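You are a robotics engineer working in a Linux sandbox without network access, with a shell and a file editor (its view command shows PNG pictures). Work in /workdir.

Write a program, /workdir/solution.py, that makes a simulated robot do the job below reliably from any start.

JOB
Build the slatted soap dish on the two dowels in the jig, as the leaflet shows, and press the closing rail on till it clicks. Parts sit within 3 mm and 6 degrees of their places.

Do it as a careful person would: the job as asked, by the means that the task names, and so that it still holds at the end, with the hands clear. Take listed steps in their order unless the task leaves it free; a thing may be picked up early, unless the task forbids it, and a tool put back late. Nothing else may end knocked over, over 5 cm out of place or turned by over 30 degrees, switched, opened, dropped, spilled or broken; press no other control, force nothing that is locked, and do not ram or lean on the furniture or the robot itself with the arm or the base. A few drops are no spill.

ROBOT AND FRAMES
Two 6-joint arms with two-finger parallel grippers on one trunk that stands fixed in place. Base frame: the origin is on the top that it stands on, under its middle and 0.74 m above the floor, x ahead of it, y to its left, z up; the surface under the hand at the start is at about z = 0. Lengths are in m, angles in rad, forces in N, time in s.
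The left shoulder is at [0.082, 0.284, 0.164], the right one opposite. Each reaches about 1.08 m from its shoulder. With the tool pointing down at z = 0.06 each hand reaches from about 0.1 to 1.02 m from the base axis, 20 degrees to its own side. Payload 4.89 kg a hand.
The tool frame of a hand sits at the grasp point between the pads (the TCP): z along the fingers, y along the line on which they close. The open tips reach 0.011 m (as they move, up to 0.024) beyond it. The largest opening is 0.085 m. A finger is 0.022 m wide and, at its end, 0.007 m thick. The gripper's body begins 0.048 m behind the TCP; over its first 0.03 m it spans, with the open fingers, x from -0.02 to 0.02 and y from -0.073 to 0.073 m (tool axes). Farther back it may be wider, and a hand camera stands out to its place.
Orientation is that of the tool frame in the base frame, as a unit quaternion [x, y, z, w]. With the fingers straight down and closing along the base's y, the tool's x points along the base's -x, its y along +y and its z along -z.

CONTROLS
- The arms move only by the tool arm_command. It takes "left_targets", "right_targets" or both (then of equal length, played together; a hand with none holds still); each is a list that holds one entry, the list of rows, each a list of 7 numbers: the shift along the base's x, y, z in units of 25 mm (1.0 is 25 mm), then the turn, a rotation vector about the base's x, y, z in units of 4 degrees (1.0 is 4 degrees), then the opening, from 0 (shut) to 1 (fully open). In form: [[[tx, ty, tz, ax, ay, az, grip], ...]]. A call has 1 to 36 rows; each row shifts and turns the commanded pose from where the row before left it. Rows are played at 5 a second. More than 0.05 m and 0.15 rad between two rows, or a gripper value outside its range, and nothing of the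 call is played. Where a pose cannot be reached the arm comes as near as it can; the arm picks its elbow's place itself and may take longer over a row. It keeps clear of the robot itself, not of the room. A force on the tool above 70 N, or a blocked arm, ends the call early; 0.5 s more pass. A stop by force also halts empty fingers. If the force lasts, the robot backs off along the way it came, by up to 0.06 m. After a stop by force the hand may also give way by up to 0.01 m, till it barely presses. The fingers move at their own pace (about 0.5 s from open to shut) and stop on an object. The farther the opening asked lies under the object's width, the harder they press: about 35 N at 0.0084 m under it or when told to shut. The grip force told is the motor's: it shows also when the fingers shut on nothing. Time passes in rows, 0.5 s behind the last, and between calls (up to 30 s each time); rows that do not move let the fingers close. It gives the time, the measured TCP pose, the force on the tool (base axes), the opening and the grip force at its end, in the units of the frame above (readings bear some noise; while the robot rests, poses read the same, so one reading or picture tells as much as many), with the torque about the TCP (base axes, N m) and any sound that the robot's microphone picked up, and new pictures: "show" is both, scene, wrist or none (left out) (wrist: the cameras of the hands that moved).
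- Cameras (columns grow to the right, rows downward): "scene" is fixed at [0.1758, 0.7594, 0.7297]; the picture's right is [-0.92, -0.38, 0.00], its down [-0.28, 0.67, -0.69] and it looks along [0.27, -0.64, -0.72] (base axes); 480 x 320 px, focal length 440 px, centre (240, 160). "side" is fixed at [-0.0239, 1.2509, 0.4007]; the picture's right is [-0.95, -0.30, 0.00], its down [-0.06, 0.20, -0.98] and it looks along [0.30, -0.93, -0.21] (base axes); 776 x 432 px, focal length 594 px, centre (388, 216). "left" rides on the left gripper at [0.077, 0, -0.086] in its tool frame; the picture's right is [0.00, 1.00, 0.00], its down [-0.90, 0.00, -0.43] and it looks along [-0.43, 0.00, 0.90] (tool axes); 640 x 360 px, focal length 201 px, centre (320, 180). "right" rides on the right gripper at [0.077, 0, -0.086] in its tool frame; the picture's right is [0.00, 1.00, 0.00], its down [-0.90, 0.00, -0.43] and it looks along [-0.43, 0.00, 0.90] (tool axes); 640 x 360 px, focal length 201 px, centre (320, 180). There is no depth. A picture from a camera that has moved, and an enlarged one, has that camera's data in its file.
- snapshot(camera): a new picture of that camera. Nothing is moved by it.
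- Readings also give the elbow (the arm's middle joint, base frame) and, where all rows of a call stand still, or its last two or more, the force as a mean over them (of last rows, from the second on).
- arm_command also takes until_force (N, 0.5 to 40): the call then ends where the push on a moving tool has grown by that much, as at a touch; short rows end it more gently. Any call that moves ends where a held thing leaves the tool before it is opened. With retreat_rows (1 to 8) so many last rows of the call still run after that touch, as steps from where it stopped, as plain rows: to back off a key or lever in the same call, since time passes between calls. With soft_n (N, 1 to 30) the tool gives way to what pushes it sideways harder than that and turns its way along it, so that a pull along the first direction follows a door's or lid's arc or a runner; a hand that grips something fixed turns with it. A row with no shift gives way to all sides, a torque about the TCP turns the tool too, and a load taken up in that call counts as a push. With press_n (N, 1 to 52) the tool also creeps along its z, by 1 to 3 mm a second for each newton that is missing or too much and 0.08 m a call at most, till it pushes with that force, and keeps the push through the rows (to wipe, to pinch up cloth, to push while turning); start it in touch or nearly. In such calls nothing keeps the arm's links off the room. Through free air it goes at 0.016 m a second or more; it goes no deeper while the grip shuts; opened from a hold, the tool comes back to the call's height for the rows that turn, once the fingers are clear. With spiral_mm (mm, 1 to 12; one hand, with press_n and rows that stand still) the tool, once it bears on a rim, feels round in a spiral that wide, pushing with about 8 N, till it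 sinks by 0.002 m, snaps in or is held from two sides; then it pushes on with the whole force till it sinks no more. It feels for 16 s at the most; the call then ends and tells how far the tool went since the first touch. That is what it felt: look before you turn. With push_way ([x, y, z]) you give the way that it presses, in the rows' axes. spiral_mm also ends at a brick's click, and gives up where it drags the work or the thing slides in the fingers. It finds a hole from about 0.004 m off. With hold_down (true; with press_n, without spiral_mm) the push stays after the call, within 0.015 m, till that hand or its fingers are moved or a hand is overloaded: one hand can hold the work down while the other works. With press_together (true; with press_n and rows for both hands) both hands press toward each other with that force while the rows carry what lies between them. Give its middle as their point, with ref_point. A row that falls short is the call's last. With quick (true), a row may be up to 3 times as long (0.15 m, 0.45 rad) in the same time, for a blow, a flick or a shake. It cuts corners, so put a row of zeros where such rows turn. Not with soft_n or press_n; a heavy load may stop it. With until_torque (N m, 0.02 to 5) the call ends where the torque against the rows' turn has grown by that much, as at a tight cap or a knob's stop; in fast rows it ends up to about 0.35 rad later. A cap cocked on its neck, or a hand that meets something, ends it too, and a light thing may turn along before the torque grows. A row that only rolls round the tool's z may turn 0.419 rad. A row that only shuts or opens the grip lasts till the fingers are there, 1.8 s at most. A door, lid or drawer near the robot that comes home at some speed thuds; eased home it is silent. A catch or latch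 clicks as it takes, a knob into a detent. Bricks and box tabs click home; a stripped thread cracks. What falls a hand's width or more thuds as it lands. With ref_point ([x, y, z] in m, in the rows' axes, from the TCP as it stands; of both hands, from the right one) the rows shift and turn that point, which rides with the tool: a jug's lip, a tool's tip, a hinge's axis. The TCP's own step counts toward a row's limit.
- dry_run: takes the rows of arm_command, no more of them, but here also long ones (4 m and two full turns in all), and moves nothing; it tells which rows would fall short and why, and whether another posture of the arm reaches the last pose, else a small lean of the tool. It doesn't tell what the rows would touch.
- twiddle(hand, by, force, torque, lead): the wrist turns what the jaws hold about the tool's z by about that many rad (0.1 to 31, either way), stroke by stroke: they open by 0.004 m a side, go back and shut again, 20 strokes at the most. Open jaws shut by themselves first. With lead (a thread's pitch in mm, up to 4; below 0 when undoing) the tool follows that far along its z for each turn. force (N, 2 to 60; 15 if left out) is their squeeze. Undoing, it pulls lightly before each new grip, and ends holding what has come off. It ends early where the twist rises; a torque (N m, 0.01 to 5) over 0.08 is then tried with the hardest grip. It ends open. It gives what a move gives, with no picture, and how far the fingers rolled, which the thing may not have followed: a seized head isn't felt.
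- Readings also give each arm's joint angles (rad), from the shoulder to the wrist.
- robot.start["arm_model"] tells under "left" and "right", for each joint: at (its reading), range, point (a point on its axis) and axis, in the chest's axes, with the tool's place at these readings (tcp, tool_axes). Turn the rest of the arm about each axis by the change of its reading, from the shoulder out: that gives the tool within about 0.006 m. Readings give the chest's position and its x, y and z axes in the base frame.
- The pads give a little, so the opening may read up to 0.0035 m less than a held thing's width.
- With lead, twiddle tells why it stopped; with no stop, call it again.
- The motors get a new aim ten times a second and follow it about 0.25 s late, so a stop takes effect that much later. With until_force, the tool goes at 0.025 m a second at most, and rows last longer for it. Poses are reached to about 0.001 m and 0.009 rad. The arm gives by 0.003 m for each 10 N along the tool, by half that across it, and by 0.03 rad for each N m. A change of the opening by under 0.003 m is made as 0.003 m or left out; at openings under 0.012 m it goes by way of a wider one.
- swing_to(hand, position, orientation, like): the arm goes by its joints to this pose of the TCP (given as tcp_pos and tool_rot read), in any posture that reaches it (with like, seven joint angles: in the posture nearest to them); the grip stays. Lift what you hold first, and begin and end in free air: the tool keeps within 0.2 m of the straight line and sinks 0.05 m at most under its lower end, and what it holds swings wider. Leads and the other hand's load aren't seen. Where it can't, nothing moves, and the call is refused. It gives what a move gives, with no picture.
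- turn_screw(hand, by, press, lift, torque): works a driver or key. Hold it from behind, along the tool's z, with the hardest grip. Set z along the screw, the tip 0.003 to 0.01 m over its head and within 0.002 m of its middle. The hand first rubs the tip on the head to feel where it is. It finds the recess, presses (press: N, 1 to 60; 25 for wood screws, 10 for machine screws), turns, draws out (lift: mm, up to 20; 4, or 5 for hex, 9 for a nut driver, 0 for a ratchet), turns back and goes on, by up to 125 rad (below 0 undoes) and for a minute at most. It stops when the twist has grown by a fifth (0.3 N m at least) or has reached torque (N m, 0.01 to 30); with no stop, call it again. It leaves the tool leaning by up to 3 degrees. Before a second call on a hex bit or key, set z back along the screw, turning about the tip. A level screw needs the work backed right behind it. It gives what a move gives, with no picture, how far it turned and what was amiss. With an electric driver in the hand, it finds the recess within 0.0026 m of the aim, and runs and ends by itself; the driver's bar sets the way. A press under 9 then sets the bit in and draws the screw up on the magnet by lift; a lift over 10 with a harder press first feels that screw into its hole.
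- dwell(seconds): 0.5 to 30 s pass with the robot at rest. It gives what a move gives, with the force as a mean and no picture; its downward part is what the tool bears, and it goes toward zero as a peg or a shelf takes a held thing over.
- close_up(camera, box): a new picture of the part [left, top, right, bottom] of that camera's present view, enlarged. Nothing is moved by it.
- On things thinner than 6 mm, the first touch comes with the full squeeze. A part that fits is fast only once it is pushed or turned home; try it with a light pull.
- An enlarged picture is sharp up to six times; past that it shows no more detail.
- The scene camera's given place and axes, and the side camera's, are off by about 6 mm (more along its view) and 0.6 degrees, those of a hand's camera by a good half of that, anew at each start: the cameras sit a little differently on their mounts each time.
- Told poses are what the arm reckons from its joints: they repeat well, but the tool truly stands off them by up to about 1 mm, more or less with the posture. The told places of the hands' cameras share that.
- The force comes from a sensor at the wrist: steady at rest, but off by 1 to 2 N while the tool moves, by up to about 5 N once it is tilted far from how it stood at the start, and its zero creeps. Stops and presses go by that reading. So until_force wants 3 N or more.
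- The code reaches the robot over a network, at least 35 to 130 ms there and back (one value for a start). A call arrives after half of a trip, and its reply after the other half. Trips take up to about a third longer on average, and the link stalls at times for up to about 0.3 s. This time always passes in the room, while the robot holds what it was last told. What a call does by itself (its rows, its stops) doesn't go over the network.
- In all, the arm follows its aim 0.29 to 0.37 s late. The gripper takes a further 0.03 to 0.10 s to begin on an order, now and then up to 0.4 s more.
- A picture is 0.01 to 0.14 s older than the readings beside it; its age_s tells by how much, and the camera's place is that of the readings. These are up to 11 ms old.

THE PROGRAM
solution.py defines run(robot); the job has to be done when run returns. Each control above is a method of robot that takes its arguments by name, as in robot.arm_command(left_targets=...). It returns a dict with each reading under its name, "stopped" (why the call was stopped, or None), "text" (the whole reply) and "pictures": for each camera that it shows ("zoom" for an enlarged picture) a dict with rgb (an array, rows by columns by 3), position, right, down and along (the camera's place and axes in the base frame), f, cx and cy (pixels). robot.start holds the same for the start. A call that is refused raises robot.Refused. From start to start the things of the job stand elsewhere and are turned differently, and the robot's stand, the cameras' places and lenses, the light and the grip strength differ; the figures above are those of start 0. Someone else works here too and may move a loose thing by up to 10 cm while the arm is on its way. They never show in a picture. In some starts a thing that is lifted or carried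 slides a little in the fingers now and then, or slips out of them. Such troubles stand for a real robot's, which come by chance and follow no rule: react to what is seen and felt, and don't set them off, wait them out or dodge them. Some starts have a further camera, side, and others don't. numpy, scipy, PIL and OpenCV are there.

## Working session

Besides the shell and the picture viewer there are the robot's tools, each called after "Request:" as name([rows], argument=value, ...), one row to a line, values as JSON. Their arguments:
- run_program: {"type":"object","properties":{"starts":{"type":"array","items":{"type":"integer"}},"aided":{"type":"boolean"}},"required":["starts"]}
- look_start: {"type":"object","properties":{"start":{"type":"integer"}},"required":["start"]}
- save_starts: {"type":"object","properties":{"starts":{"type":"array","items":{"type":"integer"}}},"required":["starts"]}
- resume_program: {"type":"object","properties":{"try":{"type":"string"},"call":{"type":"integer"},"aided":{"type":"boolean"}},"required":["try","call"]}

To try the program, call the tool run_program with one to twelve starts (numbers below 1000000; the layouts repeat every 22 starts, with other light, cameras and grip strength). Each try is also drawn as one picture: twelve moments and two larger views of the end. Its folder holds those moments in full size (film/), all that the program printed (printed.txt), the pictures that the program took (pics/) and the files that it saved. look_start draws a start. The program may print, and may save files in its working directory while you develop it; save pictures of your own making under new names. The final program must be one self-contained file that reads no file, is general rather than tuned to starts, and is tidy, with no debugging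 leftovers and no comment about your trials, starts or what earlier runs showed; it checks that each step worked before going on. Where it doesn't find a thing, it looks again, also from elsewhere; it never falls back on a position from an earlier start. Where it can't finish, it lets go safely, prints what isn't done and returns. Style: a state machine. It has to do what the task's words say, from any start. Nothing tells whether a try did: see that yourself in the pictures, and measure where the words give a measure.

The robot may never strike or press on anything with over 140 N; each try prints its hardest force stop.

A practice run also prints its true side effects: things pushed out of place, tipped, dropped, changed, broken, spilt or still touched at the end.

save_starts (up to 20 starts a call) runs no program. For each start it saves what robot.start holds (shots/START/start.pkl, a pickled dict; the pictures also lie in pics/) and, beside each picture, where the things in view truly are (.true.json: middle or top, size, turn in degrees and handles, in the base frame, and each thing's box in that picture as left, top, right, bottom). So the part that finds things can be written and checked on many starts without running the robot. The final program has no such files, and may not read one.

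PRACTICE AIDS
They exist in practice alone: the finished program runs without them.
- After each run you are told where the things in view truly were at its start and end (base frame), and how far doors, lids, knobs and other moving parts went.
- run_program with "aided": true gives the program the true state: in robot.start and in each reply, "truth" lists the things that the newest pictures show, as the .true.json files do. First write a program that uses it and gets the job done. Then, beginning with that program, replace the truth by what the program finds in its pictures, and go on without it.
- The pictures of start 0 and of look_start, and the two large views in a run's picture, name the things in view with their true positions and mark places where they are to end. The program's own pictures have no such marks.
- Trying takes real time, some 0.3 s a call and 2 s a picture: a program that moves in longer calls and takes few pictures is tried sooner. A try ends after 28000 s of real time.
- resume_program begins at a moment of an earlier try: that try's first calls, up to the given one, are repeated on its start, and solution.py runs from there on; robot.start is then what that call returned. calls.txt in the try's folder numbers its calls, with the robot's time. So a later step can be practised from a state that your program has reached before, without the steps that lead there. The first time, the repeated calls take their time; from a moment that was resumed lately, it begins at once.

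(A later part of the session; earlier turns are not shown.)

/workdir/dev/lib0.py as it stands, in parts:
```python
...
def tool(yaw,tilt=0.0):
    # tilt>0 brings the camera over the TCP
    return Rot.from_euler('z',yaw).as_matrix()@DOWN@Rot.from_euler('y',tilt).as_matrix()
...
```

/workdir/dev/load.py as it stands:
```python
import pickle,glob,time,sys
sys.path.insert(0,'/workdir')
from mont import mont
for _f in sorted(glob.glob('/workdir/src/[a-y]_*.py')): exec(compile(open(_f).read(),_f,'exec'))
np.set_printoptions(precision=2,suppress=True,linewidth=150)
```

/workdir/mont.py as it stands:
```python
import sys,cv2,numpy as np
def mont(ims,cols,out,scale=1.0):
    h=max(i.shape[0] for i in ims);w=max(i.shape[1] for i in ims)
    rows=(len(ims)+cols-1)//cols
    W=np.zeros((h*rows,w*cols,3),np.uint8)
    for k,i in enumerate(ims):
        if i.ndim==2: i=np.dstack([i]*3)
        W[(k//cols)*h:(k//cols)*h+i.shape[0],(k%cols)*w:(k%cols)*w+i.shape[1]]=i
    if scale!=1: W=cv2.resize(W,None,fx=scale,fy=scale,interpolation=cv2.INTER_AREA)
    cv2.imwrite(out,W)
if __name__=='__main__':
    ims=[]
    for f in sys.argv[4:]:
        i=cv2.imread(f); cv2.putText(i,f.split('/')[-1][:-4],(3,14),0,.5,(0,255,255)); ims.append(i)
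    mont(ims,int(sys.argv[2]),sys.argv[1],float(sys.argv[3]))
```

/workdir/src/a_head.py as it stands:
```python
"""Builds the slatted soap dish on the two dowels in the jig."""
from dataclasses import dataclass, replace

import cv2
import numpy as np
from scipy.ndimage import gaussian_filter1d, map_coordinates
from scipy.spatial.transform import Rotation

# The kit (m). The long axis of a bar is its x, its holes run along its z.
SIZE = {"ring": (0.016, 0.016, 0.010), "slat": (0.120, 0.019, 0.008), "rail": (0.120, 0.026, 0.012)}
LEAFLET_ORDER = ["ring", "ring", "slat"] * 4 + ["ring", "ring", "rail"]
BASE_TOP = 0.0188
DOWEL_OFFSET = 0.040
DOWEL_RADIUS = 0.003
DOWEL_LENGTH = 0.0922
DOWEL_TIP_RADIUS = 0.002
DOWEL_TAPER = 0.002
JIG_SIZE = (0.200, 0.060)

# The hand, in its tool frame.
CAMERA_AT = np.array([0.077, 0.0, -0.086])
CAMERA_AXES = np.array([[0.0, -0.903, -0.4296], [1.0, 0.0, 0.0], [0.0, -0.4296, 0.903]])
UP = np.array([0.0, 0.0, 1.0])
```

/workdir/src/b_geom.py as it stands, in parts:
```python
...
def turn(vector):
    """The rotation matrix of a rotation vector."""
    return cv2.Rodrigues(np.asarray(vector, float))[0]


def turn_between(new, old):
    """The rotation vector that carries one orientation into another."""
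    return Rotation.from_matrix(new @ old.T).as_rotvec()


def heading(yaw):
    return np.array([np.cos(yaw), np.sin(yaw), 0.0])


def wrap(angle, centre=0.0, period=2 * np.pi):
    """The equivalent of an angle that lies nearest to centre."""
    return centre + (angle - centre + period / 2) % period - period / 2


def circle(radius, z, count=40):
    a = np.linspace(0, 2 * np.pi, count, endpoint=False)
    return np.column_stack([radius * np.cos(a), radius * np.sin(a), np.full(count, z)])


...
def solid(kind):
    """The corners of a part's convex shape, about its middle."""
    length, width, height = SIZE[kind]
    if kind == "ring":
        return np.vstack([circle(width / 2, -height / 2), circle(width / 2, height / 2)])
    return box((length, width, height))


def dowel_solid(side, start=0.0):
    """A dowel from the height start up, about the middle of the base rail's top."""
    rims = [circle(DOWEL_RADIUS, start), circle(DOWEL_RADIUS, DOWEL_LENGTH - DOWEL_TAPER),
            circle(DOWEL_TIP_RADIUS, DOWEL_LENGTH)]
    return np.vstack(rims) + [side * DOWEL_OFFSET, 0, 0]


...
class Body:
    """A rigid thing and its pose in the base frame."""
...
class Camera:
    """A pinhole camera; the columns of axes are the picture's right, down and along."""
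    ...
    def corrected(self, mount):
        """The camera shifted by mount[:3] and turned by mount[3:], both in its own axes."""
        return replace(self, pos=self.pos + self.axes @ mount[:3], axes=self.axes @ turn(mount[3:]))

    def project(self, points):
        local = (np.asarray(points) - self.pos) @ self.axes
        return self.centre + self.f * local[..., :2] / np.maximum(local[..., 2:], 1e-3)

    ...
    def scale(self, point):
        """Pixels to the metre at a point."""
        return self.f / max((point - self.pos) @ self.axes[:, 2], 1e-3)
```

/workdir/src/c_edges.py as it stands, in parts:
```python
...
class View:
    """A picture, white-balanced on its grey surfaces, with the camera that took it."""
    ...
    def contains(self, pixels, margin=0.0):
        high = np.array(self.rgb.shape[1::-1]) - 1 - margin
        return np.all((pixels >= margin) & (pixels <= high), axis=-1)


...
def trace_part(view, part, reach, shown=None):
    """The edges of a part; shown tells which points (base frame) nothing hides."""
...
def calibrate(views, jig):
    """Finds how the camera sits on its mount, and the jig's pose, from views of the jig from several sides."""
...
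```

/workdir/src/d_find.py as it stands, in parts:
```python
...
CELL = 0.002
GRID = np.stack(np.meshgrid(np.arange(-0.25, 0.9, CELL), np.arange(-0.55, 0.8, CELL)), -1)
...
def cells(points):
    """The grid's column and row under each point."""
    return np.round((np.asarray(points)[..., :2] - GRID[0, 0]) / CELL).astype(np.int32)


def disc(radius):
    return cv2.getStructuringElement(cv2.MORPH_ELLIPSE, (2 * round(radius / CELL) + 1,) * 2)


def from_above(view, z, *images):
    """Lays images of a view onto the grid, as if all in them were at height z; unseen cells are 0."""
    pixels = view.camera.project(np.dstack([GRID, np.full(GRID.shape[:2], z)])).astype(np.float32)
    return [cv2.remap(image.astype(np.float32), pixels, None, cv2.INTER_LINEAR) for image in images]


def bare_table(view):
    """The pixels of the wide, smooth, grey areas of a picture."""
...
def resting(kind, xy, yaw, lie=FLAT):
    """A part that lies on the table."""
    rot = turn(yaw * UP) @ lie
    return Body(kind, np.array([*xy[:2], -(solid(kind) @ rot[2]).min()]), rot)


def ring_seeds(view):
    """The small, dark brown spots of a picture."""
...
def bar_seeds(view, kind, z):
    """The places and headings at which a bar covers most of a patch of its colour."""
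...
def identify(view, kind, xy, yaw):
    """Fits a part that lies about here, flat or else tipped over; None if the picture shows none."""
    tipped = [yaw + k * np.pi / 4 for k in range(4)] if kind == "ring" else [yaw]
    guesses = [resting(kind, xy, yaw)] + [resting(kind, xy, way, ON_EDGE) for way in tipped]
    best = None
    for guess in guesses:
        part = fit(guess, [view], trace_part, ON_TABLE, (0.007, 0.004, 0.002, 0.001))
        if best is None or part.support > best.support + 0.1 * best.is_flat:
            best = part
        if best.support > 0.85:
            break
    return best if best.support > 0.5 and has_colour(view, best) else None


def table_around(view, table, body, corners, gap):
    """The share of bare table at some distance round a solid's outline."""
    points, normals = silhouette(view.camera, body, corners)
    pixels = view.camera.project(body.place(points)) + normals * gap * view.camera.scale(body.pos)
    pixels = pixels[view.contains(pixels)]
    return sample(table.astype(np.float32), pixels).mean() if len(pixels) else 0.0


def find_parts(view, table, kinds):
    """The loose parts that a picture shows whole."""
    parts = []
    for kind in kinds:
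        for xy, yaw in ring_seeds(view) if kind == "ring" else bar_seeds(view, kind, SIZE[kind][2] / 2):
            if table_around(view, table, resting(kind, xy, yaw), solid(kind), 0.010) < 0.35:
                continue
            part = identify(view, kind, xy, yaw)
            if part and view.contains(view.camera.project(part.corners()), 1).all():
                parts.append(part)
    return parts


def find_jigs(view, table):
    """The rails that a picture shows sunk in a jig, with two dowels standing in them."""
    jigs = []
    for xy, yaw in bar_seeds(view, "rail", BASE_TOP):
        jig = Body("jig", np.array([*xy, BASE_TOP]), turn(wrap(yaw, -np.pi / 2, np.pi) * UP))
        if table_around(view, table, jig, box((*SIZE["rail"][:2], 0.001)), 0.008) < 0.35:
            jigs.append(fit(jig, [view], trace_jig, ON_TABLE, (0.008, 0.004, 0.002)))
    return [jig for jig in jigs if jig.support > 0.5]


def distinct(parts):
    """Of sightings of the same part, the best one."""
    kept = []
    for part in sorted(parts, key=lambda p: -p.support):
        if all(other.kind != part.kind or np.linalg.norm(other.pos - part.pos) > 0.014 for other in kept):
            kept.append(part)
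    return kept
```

```bash
cd /workdir && cat > dev/t_x.py <<'EOF'
exec(open('dev/load.py').read())
L=pickle.load(open('runs/005_start0/log.pkl','rb'))
print([(l['tag'],l['box']) for l in L])
ims=[l['pic']['rgb'][...,::-1] for l in L if l['tag'].startswith('ring')]
mont(ims[:6],2,'pics/m.png',1)
EOF
python3 dev/t_x.py; cat runs/005_start0/printed.txt | tail -20
```

```text
[('over', None), ('jig', None), ('jigz', [np.float64(192.77533311736528), np.float64(101.8680973346683), np.float64(448.7753331173653), np.float64(245.8680973346683)]), ('jig', None), ('jigz', [np.float64(192.85830983245523), np.float64(138.14333364213596), np.float64(448.85830983245523), np.float64(282.143333642136)]), ('jig', None), ('jigz', [np.float64(192.30896065124165), np.float64(102.01894157769294), np.float64(448.30896065124165), np.float64(246.01894157769294)]), ('jig', None), ('jigz', [np.float64(192.1085537156925), np.float64(138.11054900258898), np.float64(448.1085537156925), np.float64(282.110549002589)]), ('jig', None), ('jigz', [np.float64(191.7369290587489), np.float64(101.65224817623107), np.float64(447.7369290587489), np.float64(245.65224817623107)]), ('jig', None), ('jigz', [np.float64(192.35028782573244), np.float64(138.86500101862057), np.float64(448.35028782573244), np.float64(282.86500101862055)]), ('jig', None), ('jigz', [np.float64(192.02887581552864), np.float64(102.23735803901647), np.float64(448.02887581552864), np.float64(246.23735803901647)]), ('jig', None), ('jigz', [np.float64(192.94203819874076), np.float64(138.35637553819328), np.float64(448.94203819874076), np.float64(282.3563755381933)]), ('jig', None), ('jigz', [np.float64(191.43257623493287), np.float64(101.57019020069387), np.float64(447.43257623493287), np.float64(245.57019020069387)]), ('jig', None), ('jigz',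 [np.float64(191.49006966515083), np.float64(138.0603225187676), np.float64(447.4900696651508), np.float64(282.06032251876763)]), ('ring', [np.float64(265.8719087983914), np.float64(155.97430533077645), np.float64(372.53857546505805), np.float64(215.97430533077645)]), ('ring', [np.float64(267.19679064948406), np.float64(186.33895214221917), np.float64(373.8634573161507), np.float64(246.33895214221917)]), ('ring', [np.float64(267.1967317418765), np.float64(186.24699803103582), np.float64(373.8633984085431), np.float64(246.24699803103582)]), ('ring', [np.float64(266.72908994585526), np.float64(187.4866811099015), np.float64(373.3957566125219), np.float64(247.4866811099015)]), ('ring', [np.float64(256.0803308389415), np.float64(175.24769435491015), np.float64(384.0803308389415), np.float64(247.24769435491015)]), ('ring', [np.float64(266.72908994585526), np.float64(187.4866811099015), np.float64(373.3957566125219), np.float64(247.4866811099015)]), ('ring', [np.float64(266.72908994585526), np.float64(187.4866811099015), np.float64(373.3957566125219), np.float64(247.4866811099015)])]
t7.6 left at [0.328  0.1191 0.16  ] err [0.  0.9 0. ] [0.   0.18 0.  ] F [-0.3, -0.9, -0.1] w 0.0852 0.0
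t10.6 left at [0.3282 0.1202 0.1495] err [-0.2 -0.2  0.5] [ 0.26  0.02 -0.41] F [-0.2, 0.3, -0.3] w 0.0852 0.1
t12.6 left at [0.3278 0.1202 0.1606] err [ 0.2 -0.2 -0.6] [0.02 0.24 0.26] F [-0.1, -1.1, -0.3] w 0.0852 0.1
t15.7 left at [0.3282 0.12   0.1496] err [-0.2  0.   0.4] [-0.07 -0.35  0.1 ] F [-0.3, 0.5, 0.0] w 0.0852 0.1
t17.7 left at [0.3282 0.12   0.1606] err [-0.2  0.  -0.6] [ 0.16  0.22 -0.27] F [-0.6, 0.1, -0.6] w 0.0852 0.0
t22.1 left at [0.3289 0.1198 0.1598] err [-0.7  0.2  0.8] [-0.11  0.    0.  ] F [-0.4, 0.3, -0.2] w 0.0852 0.1
t24.8 left at [0.3279 0.1203 0.1499] err [ 0.1 -0.3  0.1] [-0.06 -0.1   0.16] F [-0.1, -0.2, -0.1] w 0.0852 0.1
t26.9 left at [0.3271 0.1198 0.16  ] err [0.9 0.2 0. ] [0.21 0.05 0.1 ] F [0.0, -0.4, 0.0] w 0.0852 0.1
t29.9 left at [0.3284 0.1193 0.1497] err [-0.4  0.7  0.3] [-0.1  -0.06 -0.  ] F [-0.1, 0.0, -0.1] w 0.0852 0.1
t31.9 left at [0.3276 0.1197 0.1611] err [ 0.4  0.3 -1.1] [ 0.09  0.43 -0.18] F [-0.1, 0.5, 0.1] w 0.0852 0.1
t36.3 left at [0.3277 0.1208 0.1601] err [-0.1 -1.1  1. ] [0.23 0.11 0.46] F [-0.3, 0.1, 0.1] w 0.0852 0.1
t37.8 left at [0.2604 0.0054 0.1603] err [-0.4  0.6 -0.3] [-0.11  0.23 -0.11] F [-0.4, 0.6, -0.4] w 0.034 0.1
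t39.4 left at [0.2596 0.0068 0.0699] err [ 0.4 -0.8  0.1] [ 0.23 -0.11  0.11] F [0.0, 0.3, 0.0] w 0.034 0.0
t40.8 left at [0.2601 0.0057 0.0261] err [-0.1  0.3 -0.6] [0. 0. 0.] F [-0.1, 0.1, 0.0] w 0.034 0.0
t42.1 left at [0.2601 0.0057 0.0262] err [ 0.   0.  -0.1] [0. 0. 0.] F [0.0, 0.0, 0.3] w 0.0156 34.8
t43.8 left at [0.2594 0.006  0.1493] err [0.6 0.  0.7] [0. 0. 0.] F [-0.3, -0.1, -0.3] w 0.0156 34.8
t45.4 left at [0.3288 0.0799 0.1498] err [-0.8  0.1  0.2] [0. 0. 0.] F [-0.2, -0.3, -0.1] w 0.0156 35.0
t46.7 left at [0.3282 0.0804 0.1405] err [-0.2 -0.4 -0.5] [0. 0. 0.] F [-0.1, 0.1, 0.2] w 0.0156 34.6
STOP stopped in row 4 (left hand): the force on the tool changed by as much as was asked; the commanded pose now lies on the row's line, as far along as the tool got
t48.2 left at [0.328  0.0804 0.1358] err [  0.   -0.4 -25.8] [0. 0. 0.] F [-0.2, -0.4, 0.4] w 0.0156 34.4
```

View /workdir/pics/m.png

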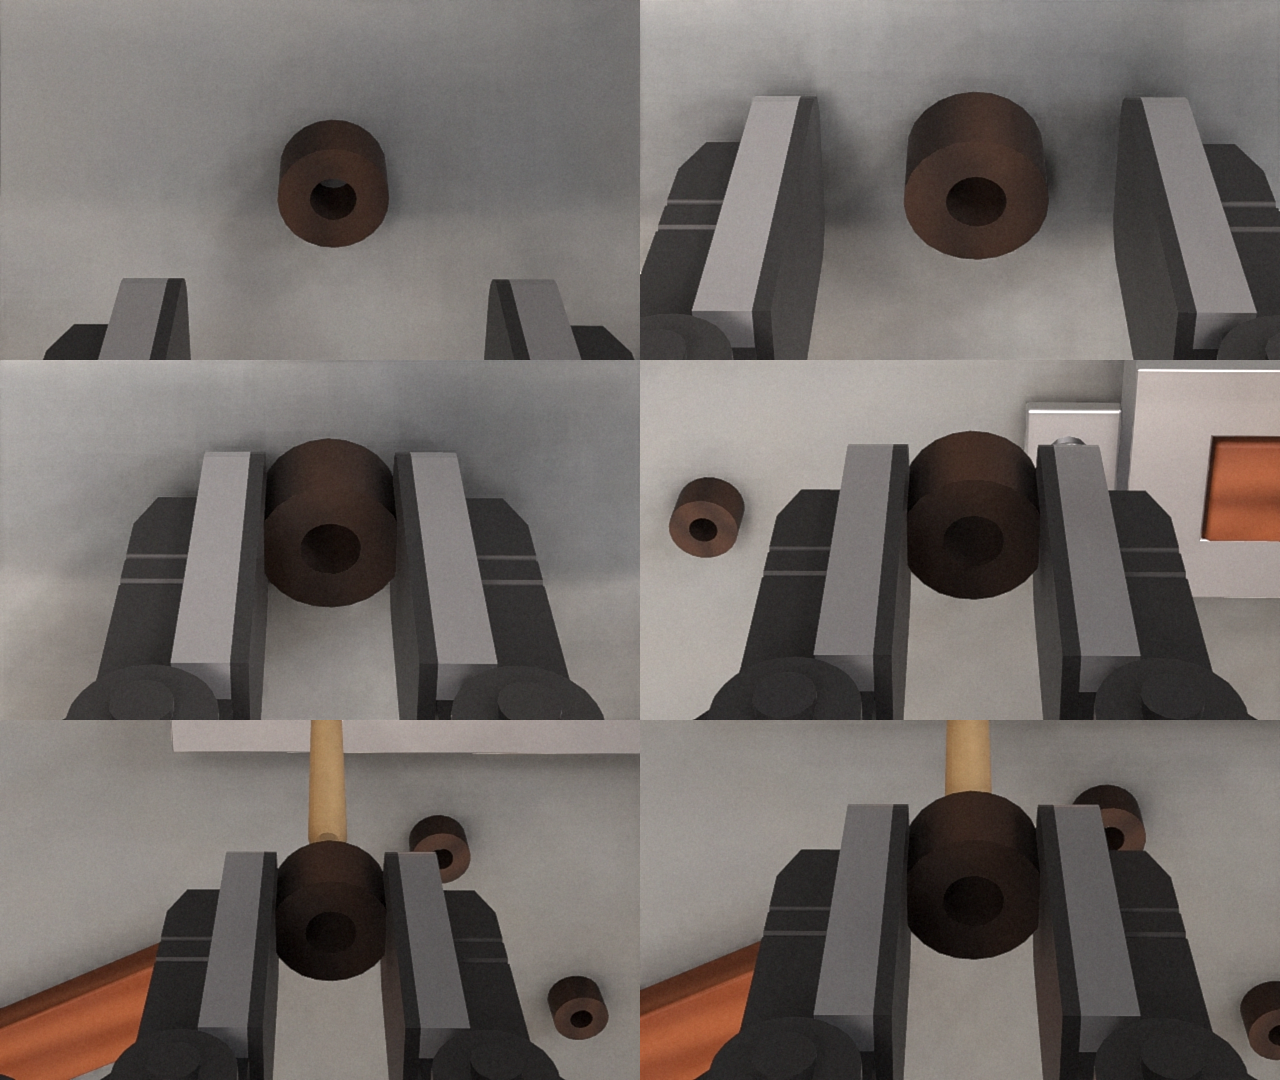

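```bash
cd /workdir && python3 - <<'EOF'
s=open('src/a_head.py').read()
s=s.replace('''from dataclasses import dataclass, replace
''','''from dataclasses import dataclass, replace
from enum import Enum, auto
''')
s=s.replace('''JIG_SIZE = (0.200, 0.060)

# The hand, in its tool frame.
''','''DOWEL_TOP = BASE_TOP + DOWEL_LENGTH
JIG_SIZE = (0.200, 0.060, BASE_TOP)

# The robot; the hand in its tool frame.
ARM_BASE = np.array([0.06, 0.42, 0.0])
WRIST_OFFSET = 0.134
FULL_OPENING = 0.085
TIP_REACH = 0.024
PAD_HALF_WIDTH = 0.011
PALM = 0.048
SHIFT_UNIT, TURN_UNIT = 0.025, np.radians(4)
SHIFT_STEP, TURN_STEP = 0.001, 0.009
TRAVEL_Z = 0.150
''')
open('src/a_head.py','w').write(s)
s=open('src/d_find.py').read()
s=s.replace("part.support > best.support + 0.1 * best.is_flat","part.support > best.support + 0.3 * best.is_flat")
s=s.replace("if best.support > 0.85:","if best.support > 0.7 and best.is_flat:")
a=s.index('def find_parts'); b=s.index('def find_jigs')
s=s[:a]+'''def find_parts(view, table, kinds, was_clear):
    """The loose parts that a picture shows whole: they lie free, or where was_clear says that nothing stood."""
    parts = []
    for kind in kinds:
        for xy, yaw in ring_seeds(view) if kind == "ring" else bar_seeds(view, kind, SIZE[kind][2] / 2):
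            if not was_clear(xy) and table_around(view, table, resting(kind, xy, yaw), solid(kind), 0.010) < 0.72:
                continue
            part = identify(view, kind, xy, yaw)
            if part and view.contains(view.camera.project(part.corners()), 1).all():
                parts.append(part)
    return parts


'''+s[b:]
open('src/d_find.py','w').write(s)
EOF
cat > src/e_hand.py <<'EOF'


# ---------------------------------------------------------------- the arm

class Setback(Exception):
    """A step that did not go as planned."""


@dataclass
class Pose:
    """A pose of the tool. At yaw 0 its camera is on the robot's side; pitch leans the hand toward its heading."""
    pos: np.ndarray
    yaw: float = 0.0
    pitch: float = 0.0

    @property
    def rot(self):
        return turn(self.yaw * UP) @ np.diag([-1.0, 1.0, -1.0]) @ turn([0, self.pitch, 0])

    @property
    def neutral_yaw(self):
        """The yaw at which the wrist's last joint is in the middle of its range."""
        x, y, _ = self.pos - 0.25 * self.rot[:, 2] - ARM_BASE
        return np.arctan2(y, x) + np.arcsin(min(WRIST_OFFSET / np.hypot(x, y), 0.9))

    def at_height(self, z):
        return replace(self, pos=np.array([*self.pos[:2], z]))

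    def shifted(self, shift):
        return replace(self, pos=self.pos + shift)


def route(start, goal):
    """Poses that lead from start to goal round the arm's base."""
    def polar(pose):
        x, y, z = pose.pos - ARM_BASE
        return np.array([np.hypot(x, y), np.arctan2(y, x), z, pose.yaw, pose.pitch])

    count = 1 + int(np.linalg.norm(goal.pos - start.pos) / 0.08 + abs(goal.yaw - start.yaw) / 1.5)
    return [Pose(ARM_BASE + radius * heading(bearing) + z * UP, yaw, pitch)
            for radius, bearing, z, yaw, pitch in np.linspace(polar(start), polar(goal), count + 1)[1:]]


class Hand:
    """One arm with its gripper and its camera."""

    def __init__(self, robot, side):
        self.robot = robot
        self.side = side
        self.reading = robot.start
        self.opening = min(self.width, FULL_OPENING)
        self.mount = np.zeros(6)

    @property
    def pos(self):
        return np.array(self.reading[f"{self.side}_tcp_pos"], float)

    @property
    def rot(self):
        return Rotation.from_quat(self.reading[f"{self.side}_tool_rot"]).as_matrix()

    @property
    def width(self):
        return self.reading[f"{self.side}_grip_width"]

    @property
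    def force(self):
        return np.array(self.reading[f"{self.side}_force"], float)

    @property
    def pose(self):
        rot = self.rot
        pose = Pose(self.pos, np.arctan2(-rot[0, 1], rot[1, 1]), np.arctan2(rot[2, 0], -rot[2, 2]))
        return replace(pose, yaw=wrap(pose.yaw, pose.neutral_yaw))

    def row(self, shift=(0, 0, 0), spin=(0, 0, 0)):
        return [float(v) for v in (*np.divide(shift, SHIFT_UNIT), *np.divide(spin, TURN_UNIT),
                                   self.opening / FULL_OPENING)]

    def rows(self, poses, stride, twist=0.13):
        """Rows that lead through the poses, none longer than stride (m) or twist (rad)."""
        pos, rot, rows = self.pos, self.rot, []
        for pose in poses:
            shift, spin = pose.pos - pos, turn_between(pose.rot, rot)
            count = int(np.ceil(max(np.linalg.norm(shift) / stride, np.linalg.norm(spin) / twist, 1)))
            rows += [self.row(shift / count, spin / count)] * count
            pos, rot = pose.pos, pose.rot
        return rows

    def play(self, rows, **options):
        """Plays rows and tells why they were stopped, or None."""
        for first in range(0, len(rows), 36):
            targets = {f"{self.side}_targets": [rows[first:first + 36]]}
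            self.reading = self.robot.arm_command(**targets, show="none", **options)
            if self.reading["stopped"]:
                return self.reading["stopped"]
        return None

    def can_reach(self, poses):
        reply = self.robot.dry_run(**{f"{self.side}_targets": [self.rows(poses, 1.0, 3.0)]})
        return reply["text"].startswith("every row is in reach")

    def move(self, *poses):
        """Moves through free air."""
        stopped = self.play(self.rows(poses, 0.04))
        if stopped:
            raise Setback(stopped)
        if np.linalg.norm(poses[-1].pos - self.pos) > 0.005 or np.linalg.norm(turn_between(poses[-1].rot, self.rot)) > 0.05:
            raise Setback("the arm fell short of its goal")

    def travel(self, goal):
        self.move(*route(self.pose, goal))

    def feel(self, shift, force, stride=0.005):
        """Shifts slowly and tells whether something resisted with the given force before the end."""
        count = int(np.ceil(np.linalg.norm(shift) / stride)) or 1
        stopped = self.play([self.row(shift / count)] * count, until_force=force)
        if stopped and "force" not in stopped:
            raise Setback(stopped)
        return bool(stopped)

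    def settle(self, pos, rot):
        """Takes out what is left of the way to a pose, in the whole steps by which the arm's aim moves."""
        for _ in range(2):
            axes = self.rot
            shift = np.round((pos - self.pos) @ axes / SHIFT_STEP * 0.95) * SHIFT_STEP
            spin = np.round(turn_between(rot, axes) @ axes / TURN_STEP * 0.9) * TURN_STEP
            if not shift.any() and not spin.any():
                return
            count = 1 + int(max(np.linalg.norm(shift) / 0.02, np.linalg.norm(spin) / 0.1))
            stopped = self.play([self.row(axes @ shift / count, axes @ spin / count)] * count + [self.row()])
            if stopped:
                raise Setback(stopped)

    def set_opening(self, opening):
        self.opening = opening
        self.play([self.row()] * 2)

    def picture(self, frame):
        reply = self.robot.close_up(camera=self.side, box=[float(edge) for edge in frame])
        return View(reply["pictures"]["zoom"], self.mount)

    def look(self, points, margin):
        """A view, as enlarged as it can be, of some points with a margin (m) round them."""
        camera = Camera(self.pos + self.rot @ CAMERA_AT, self.rot @ CAMERA_AXES, 200.0, np.array([320.0, 180.0]))
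        camera = camera.corrected(self.mount)
        pixels = camera.project(points)
        half = np.ptp(pixels, axis=0) / 2 + margin * max(camera.scale(point) for point in points) + 3
        half = camera.centre * np.clip((half / camera.centre).max(), 1 / 6, 1)
        middle = np.clip((pixels.min(0) + pixels.max(0)) / 2, half, 2 * camera.centre - half)
        return self.picture([*(middle - half), *(middle + half)])

    def into_tool_frame(self, body):
        return replace(body, pos=(body.pos - self.pos) @ self.rot, rot=self.rot.T @ body.rot)

    def into_base_frame(self, body):
        return replace(body, pos=self.pos + self.rot @ body.pos, rot=self.rot @ body.rot)
EOF
cat > src/f_room.py <<'EOF'


# ---------------------------------------------------------------- room for the hand

def block(low, high, spacing=0.008):
    """Points that fill a box."""
    axes = [np.linspace(a, b, int(np.ceil((b - a) / spacing)) + 1) for a, b in zip(low, high)]
    return np.stack(np.meshgrid(*axes), -1).reshape(-1, 3)


def hand_shape(opening):
    """Points on the fingers, body, camera and wrist of the hand, in its tool frame."""
    pad, half = PAD_HALF_WIDTH, opening / 2
    finger = np.vstack([block((-pad, half, 0.004), (pad, half + 0.007, TIP_REACH), 0.005),
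                        block((-pad, half, -0.018), (pad, half + 0.016, 0.004)),
                        block((-0.016, half, -PALM), (0.016, half + 0.032, -0.018))])
    body = block((-0.020, -0.070, -0.078), (0.020, 0.070, -PALM))
    wrist = [circle(radius, z) for z in np.arange(-0.078, -0.32, -0.012) for radius in (0.025, 0.045 if z > -0.17 else 0.062)]
    return np.vstack([finger, finger * [1, -1, 1], body, block(CAMERA_AT - 0.026, CAMERA_AT + 0.026), *wrist])


def paint(heights, corners):
    """Raises a height map to the top of a solid over its footprint."""
    footprint = np.zeros_like(heights)
    cv2.fillConvexPoly(footprint, cv2.convexHull(cells(corners)), float(corners[:, 2].max()))
    np.maximum(heights, footprint, out=heights)


def jig_solids(jig):
    """The jig, and the room that the dish takes up in it."""
    return [jig.place(box(JIG_SIZE) - BASE_TOP / 2 * UP),
            jig.place(box((*SIZE["rail"][:2], DOWEL_LENGTH)) + DOWEL_LENGTH / 2 * UP)]


class Room:
    """What stands on the table besides the kit. Whatever is not seen to be clear counts as a steep hill."""

    MARGINS = (0.002, 0.006, 0.012, 0.020)

    def __init__(self):
        self.clear = np.zeros(GRID.shape[:2], bool)
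        self.robot = (np.linalg.norm(GRID - ARM_BASE[:2], axis=2) < 0.2) | (np.linalg.norm(GRID, axis=2) < 0.13)
        self.levels = []

    def note(self, view, table, solids):
        """Marks as clear what a view shows as bare table or as one of the given solids."""
        known = np.zeros(table.shape, np.uint8)
        for corners in solids:
            cv2.fillConvexPoly(known, cv2.convexHull(np.round(view.camera.project(corners)).astype(np.int32)), 1)
        table, known = from_above(view, 0.0, table, known)
        self.clear |= (table > 0.5) | (cv2.dilate(known, disc(0.012)) > 0.5)

    def was_clear(self, xy):
        column, row = cells(xy)
        return bool(self.clear[row, column])

    def furnish(self, solids):
        """Builds the height map from the hills and the given solids, widened by each of the margins."""
        clutter = cv2.morphologyEx((~self.clear & ~self.robot).astype(np.uint8), cv2.MORPH_OPEN, disc(0.004))
        depth = cv2.distanceTransform(clutter, cv2.DIST_L2, 3) * CELL
        heights = np.where(clutter > 0, np.minimum(0.03 + 1.7 * depth, 0.28), -1.0).astype(np.float32)
        for corners in solids:
            paint(heights, corners)
        self.levels = [cv2.dilate(heights, disc(margin)) for margin in self.MARGINS]

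    def clearance(self, points):
        """How many of the margins the points keep."""
        columns, rows = np.clip(cells(points), 0, np.array(GRID.shape[1::-1]) - 1).T
        return sum(bool(np.all(points[:, 2] > level[rows, columns] + margin / 3))
                   for level, margin in zip(self.levels, self.MARGINS))


@dataclass
class Grasp:
    """A way to take a part: the hand's yaw and pitch, and how far along a bar from its middle the pads close."""
    part: Body
    yaw: float
    pitch: float = 0.0
    offset: float = 0.0

    @property
    def width(self):
        return np.ptp(self.part.corners() @ heading(self.yaw + np.pi / 2))

    @property
    def opening(self):
        return self.width + 0.013

    @property
    def is_square(self):
        """Whether the part can go onto the dowels as it is held."""
        return self.part.is_flat and self.pitch == 0 and abs(self.offset) < 0.012

    @property
    def pose(self):
        """The pose in which the pads' lower corners are just clear of what the part lies on."""
        pose = Pose(self.part.pos + self.offset * heading(self.yaw), self.yaw, self.pitch)
        pose = pose.at_height(self.part.corners()[:, 2].min() + 0.002 + PAD_HALF_WIDTH * abs(np.sin(self.pitch)))
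        pose = pose.shifted(-TIP_REACH * pose.rot[:, 2])
        return replace(pose, yaw=wrap(self.yaw, pose.neutral_yaw))

    def following(self, part):
        """The same grasp on the part as it is now seen."""
        if part.kind == "ring" and part.is_flat:
            return replace(self, part=part)
        return replace(self, part=part, yaw=wrap(part.yaw, self.yaw, np.pi))


def way_in(pose):
    """The poses through which the hand comes down to a pose on the table: one at travel height, then one to look from."""
    if pose.pitch == 0:
        return [pose.at_height(TRAVEL_Z)]
    near = pose.shifted(0.03 * UP - 0.05 * pose.rot[:, 2])
    outward = (near.pos - ARM_BASE) * [1, 1, 0]
    return [near.shifted(outward * max(0.3 / np.linalg.norm(outward) - 1, 0)).at_height(TRAVEL_Z + 0.01), near]


def grasps_on(part):
    """All the ways of taking a part that the wrist's range allows."""
    if part.kind == "ring":
        yaws = np.arange(24) * np.pi / 12 if part.is_flat else (part.yaw, part.yaw + np.pi)
        ways = [(pitch, 0.0) for pitch in (0, 0.3, 0.5, 0.75)]
    else:
        yaws = part.yaw, part.yaw + np.pi
        ways = [(0, offset) for offset in (0.0, 0.009, -0.009, 0.04)]
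        ways += [(0.3, 0.04), (0.5, 0.04), (0.75, 0.04), (0.75, 0.052), (1.0, 0.052), (1.2, 0.052)]
    grasps = [Grasp(part, yaw, pitch, offset) for yaw in yaws for pitch, offset in ways]
    return [grasp for grasp in grasps if is_within_range(grasp.pose)]


def is_within_range(pose):
    """A quick test of the wrist's turn and of its distance from the arm's base."""
    wrist = pose.pos - 0.2 * pose.rot[:, 2] - ARM_BASE
    return abs(pose.yaw - pose.neutral_yaw) < 2.8 and 0.23 < np.hypot(*wrist[:2]) < 0.8
EOF
cat > src/g_build.py <<'EOF'


# ---------------------------------------------------------------- the job

class State(Enum):
    MAKE_ROOM = auto()
    SURVEY = auto()
    MEASURE_JIG = auto()
    CHOOSE = auto()
    APPROACH = auto()
    GRASP = auto()
    SET_DOWN = auto()
    AIM = auto()
    THREAD = auto()
    PRESS = auto()
    RELEASE = auto()
    RECOVER = auto()
    FINISH = auto()
    DONE = auto()


SURVEY_POSES = [Pose(np.array([0.335, 0.12, 0.31]), 0.0, 0.44), Pose(np.array([0.39, 0.12, 0.32]), 0.0, 0.22),
                Pose(np.array([0.43, 0.12, 0.33]), 0.0, -0.08)]
SURVEY_FRAMES = [(40, 15, 360, 195), (280, 15, 600, 195)]
SURVEY_SHIFTS = [(0, 0, 0), (0, -0.13, -0.03), (0.03, 0.13, -0.03), (0.02, -0.3, 0.03), (0.1, 0.05, 0.1)]
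# Views of the jig (degrees): the hand's yaw and pitch, and the slant of the line of sight.
JIG_VIEWS = [(90, 0, 8), (0, 30, -5), (0, -15, 38), (0, 0, 20), (-45, 10, 10), (-150, 0, 12), (-90, 25, -12), (-90, 0, 8)]
MAX_SETBACKS = 10


class Builder:
    """Picks up the parts in the leaflet's order with the left hand and threads them onto the dowels."""

    def __init__(self, robot):
        self.robot = robot
        self.hand = Hand(robot, "left")
        self.room = Room()
        self.parts = []
        self.jig = None
        self.jig_measured = False
        self.step = 0
        self.setbacks = 0
        self.empty_surveys = 0
        self.grasp = None
        self.held = None
        self.way_out = []

    def run(self):
        state = State.MAKE_ROOM
        while state is not State.DONE:
            try:
                state = getattr(self, state.name.lower())()
            except (Setback, self.robot.Refused) as setback:
                print(f"{state.name.lower()}, part {self.step + 1}: {setback}")
                self.setbacks += 1
                if state is State.FINISH:
                    state = State.DONE
                else:
                    state = State.RECOVER if self.setbacks <= MAX_SETBACKS else State.FINISH

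    # What is to be built.

    @property
    def kind(self):
        return LEAFLET_ORDER[self.step]

    def seat(self, step):
        """Where the part of a step belongs."""
        kind = LEAFLET_ORDER[step]
        layer, place = divmod(step, 3)
        below = layer * (SIZE["ring"][2] + SIZE["slat"][2]) + (SIZE["ring"][2] if kind != "ring" else 0.0)
        along = (-DOWEL_OFFSET, DOWEL_OFFSET, 0.0)[place]
        return Body(kind, self.jig.place([along, 0.0, below + SIZE[kind][2] / 2]), self.jig.rot)

    def furnish_without(self, part):
        self.room.furnish(jig_solids(self.jig) + [other.corners() for other in self.parts if other is not part])

    def forget(self, part):
        self.parts = [other for other in self.parts if other is not part]

    def leave_table(self):
        """Goes back up to travel height the way the hand came down."""
        if self.way_out:
            self.hand.move(*self.way_out)
        elif self.hand.pos[2] < TRAVEL_Z - 0.005:
            self.hand.move(self.hand.pose.at_height(TRAVEL_Z))
        self.way_out = []

    def is_holding(self):
        return self.held is not None and self.hand.width > 0.004

    def see_held(self, freedom, reaches):
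        """Fits the held part in a new picture, starting from where it is thought to sit in the fingers."""
        hand = self.hand
        part = hand.into_base_frame(self.held)

        def between_pads(points):
            return np.abs((points - hand.pos) @ hand.rot[:, 1] - self.held.pos[1]) < 0.0062

        def trace(view, body, reach):
            return trace_part(view, body, reach, between_pads if part.kind == "ring" else None)

        ways = np.asarray(freedom).reshape(-1, 2, 3) @ hand.rot.T
        return fit(part, [hand.look(part.corners(), 0.008)], trace, ways.reshape(-1, 6), reaches)

    # The states.

    def make_room(self):
        """Lifts both hands and puts the right one out of the way."""
        other = Hand(self.robot, "right")
        other.move(other.pose.at_height(0.38), Pose(np.array([0.35, -0.7, 0.38]), -0.8))
        return State.SURVEY

    def survey(self):
        """Looks the table over for the parts that are still needed, from elsewhere each time one is missing."""
        hand = self.hand
        if self.empty_surveys >= len(SURVEY_SHIFTS):
            print(f"no {self.kind if self.jig else 'jig'} can be found or reached")
            return State.FINISH
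        hand.move(hand.pose.at_height(max(hand.pos[2], 0.3)))
        views = []
        for pose in SURVEY_POSES:
            hand.travel(pose.shifted(SURVEY_SHIFTS[self.empty_surveys]))
            views += [hand.picture(frame) for frame in SURVEY_FRAMES]
        self.empty_surveys += 1
        tables = [bare_table(view) for view in views]
        if not self.jig_measured:
            jigs = [jig for view, table in zip(views, tables) for jig in find_jigs(view, table)]
            self.jig = max(jigs, key=lambda jig: jig.support, default=None)
            if self.jig is None:
                return State.SURVEY
        parts = [part for view, table in zip(views, tables)
                 for part in find_parts(view, table, SIZE, self.room.was_clear)]
        self.parts = [part for part in distinct(parts) if not self.is_on_jig(part)]
        for view, table in zip(views, tables):
            self.room.note(view, table, jig_solids(self.jig) + [part.corners() for part in self.parts])
        return State.CHOOSE if self.jig_measured else State.MEASURE_JIG

    def is_on_jig(self, part):
        return np.all(np.abs((part.pos - self.jig.pos) @ self.jig.rot)[:2] < np.array(JIG_SIZE[:2]) / 2)

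    def measure_jig(self):
        """Views the jig from several sides, which gives both its pose and how the camera sits on the hand."""
        hand, jig = self.hand, self.jig
        outline = np.vstack([jig.place(box((*SIZE["rail"][:2], 0.0))), *(jig.place(dowel_solid(s)) for s in (-1, 1))])
        views = []
        for yaw, pitch, slant in np.radians(JIG_VIEWS):
            pose = Pose(jig.pos + 0.04 * UP, yaw, pitch)
            pose = pose.shifted(0.2 * (np.cos(slant) * UP - np.sin(slant) * heading(yaw)) - pose.rot @ CAMERA_AT)
            hand.travel(pose.at_height(max(pose.pos[2], TRAVEL_Z)))
            views.append(hand.look(outline, 0.006))
        mount, jig = calibrate(views, jig)
        if jig.support < 0.7:
            raise Setback("the views of the jig do not agree")
        hand.mount, self.jig, self.jig_measured = mount, jig, True
        return State.CHOOSE

    def choose(self):
        """Finds the easiest grasp on any part of the kind that comes next."""
        hand = self.hand
        start = hand.pose
        options = []
        for part in (part for part in self.parts if part.kind == self.kind):
            self.furnish_without(part)
            for grasp in grasps_on(part):
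                pose = grasp.pose
                room = self.room.clearance(hand_shape(grasp.opening) @ pose.rot.T + pose.pos)
                cost = (20, 3, 1, 0.3, 0)[room] + 4 * (not grasp.is_square) + 3 * grasp.pitch + 30 * abs(grasp.offset)
                cost += 0.2 * abs(pose.yaw - start.yaw) + 2 * np.linalg.norm(part.pos - self.jig.pos) + 3 * (1 - part.support)
                options.append((cost, grasp))
        for _, grasp in sorted(options, key=lambda option: option[0])[:150]:
            gate, *way = way_in(grasp.pose)
            if hand.can_reach([*route(start, gate), *way, grasp.pose]):
                self.grasp = grasp
                return State.APPROACH
        return State.SURVEY

    def approach(self):
        """Goes to the part and looks whether it still lies there."""
        hand, grasp = self.hand, self.grasp
        gate, *way = way_in(grasp.pose)
        hand.opening = grasp.opening
        self.way_out = []
        hand.move(*route(hand.pose, gate), *way)
        self.way_out = [gate] if way else []
        view = hand.look(grasp.part.corners(), 0.025)
        part = identify(view, self.kind, grasp.part.pos, grasp.part.yaw)
        self.forget(grasp.part)
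        if part is None or part.support < 0.6:
            self.leave_table()
            return State.CHOOSE
        self.parts.append(part)
        self.grasp = grasp.following(part)
        change = self.grasp.pose.pos - grasp.pose.pos
        if part.is_flat != grasp.part.is_flat or np.linalg.norm(change) > 0.015 or abs(self.grasp.yaw - grasp.yaw) > 0.15:
            raise Setback(f"the {self.kind} does not lie as it was seen")
        return State.GRASP

    def grasp_part(self):
        pass
EOF
```

```text
(no output)
```

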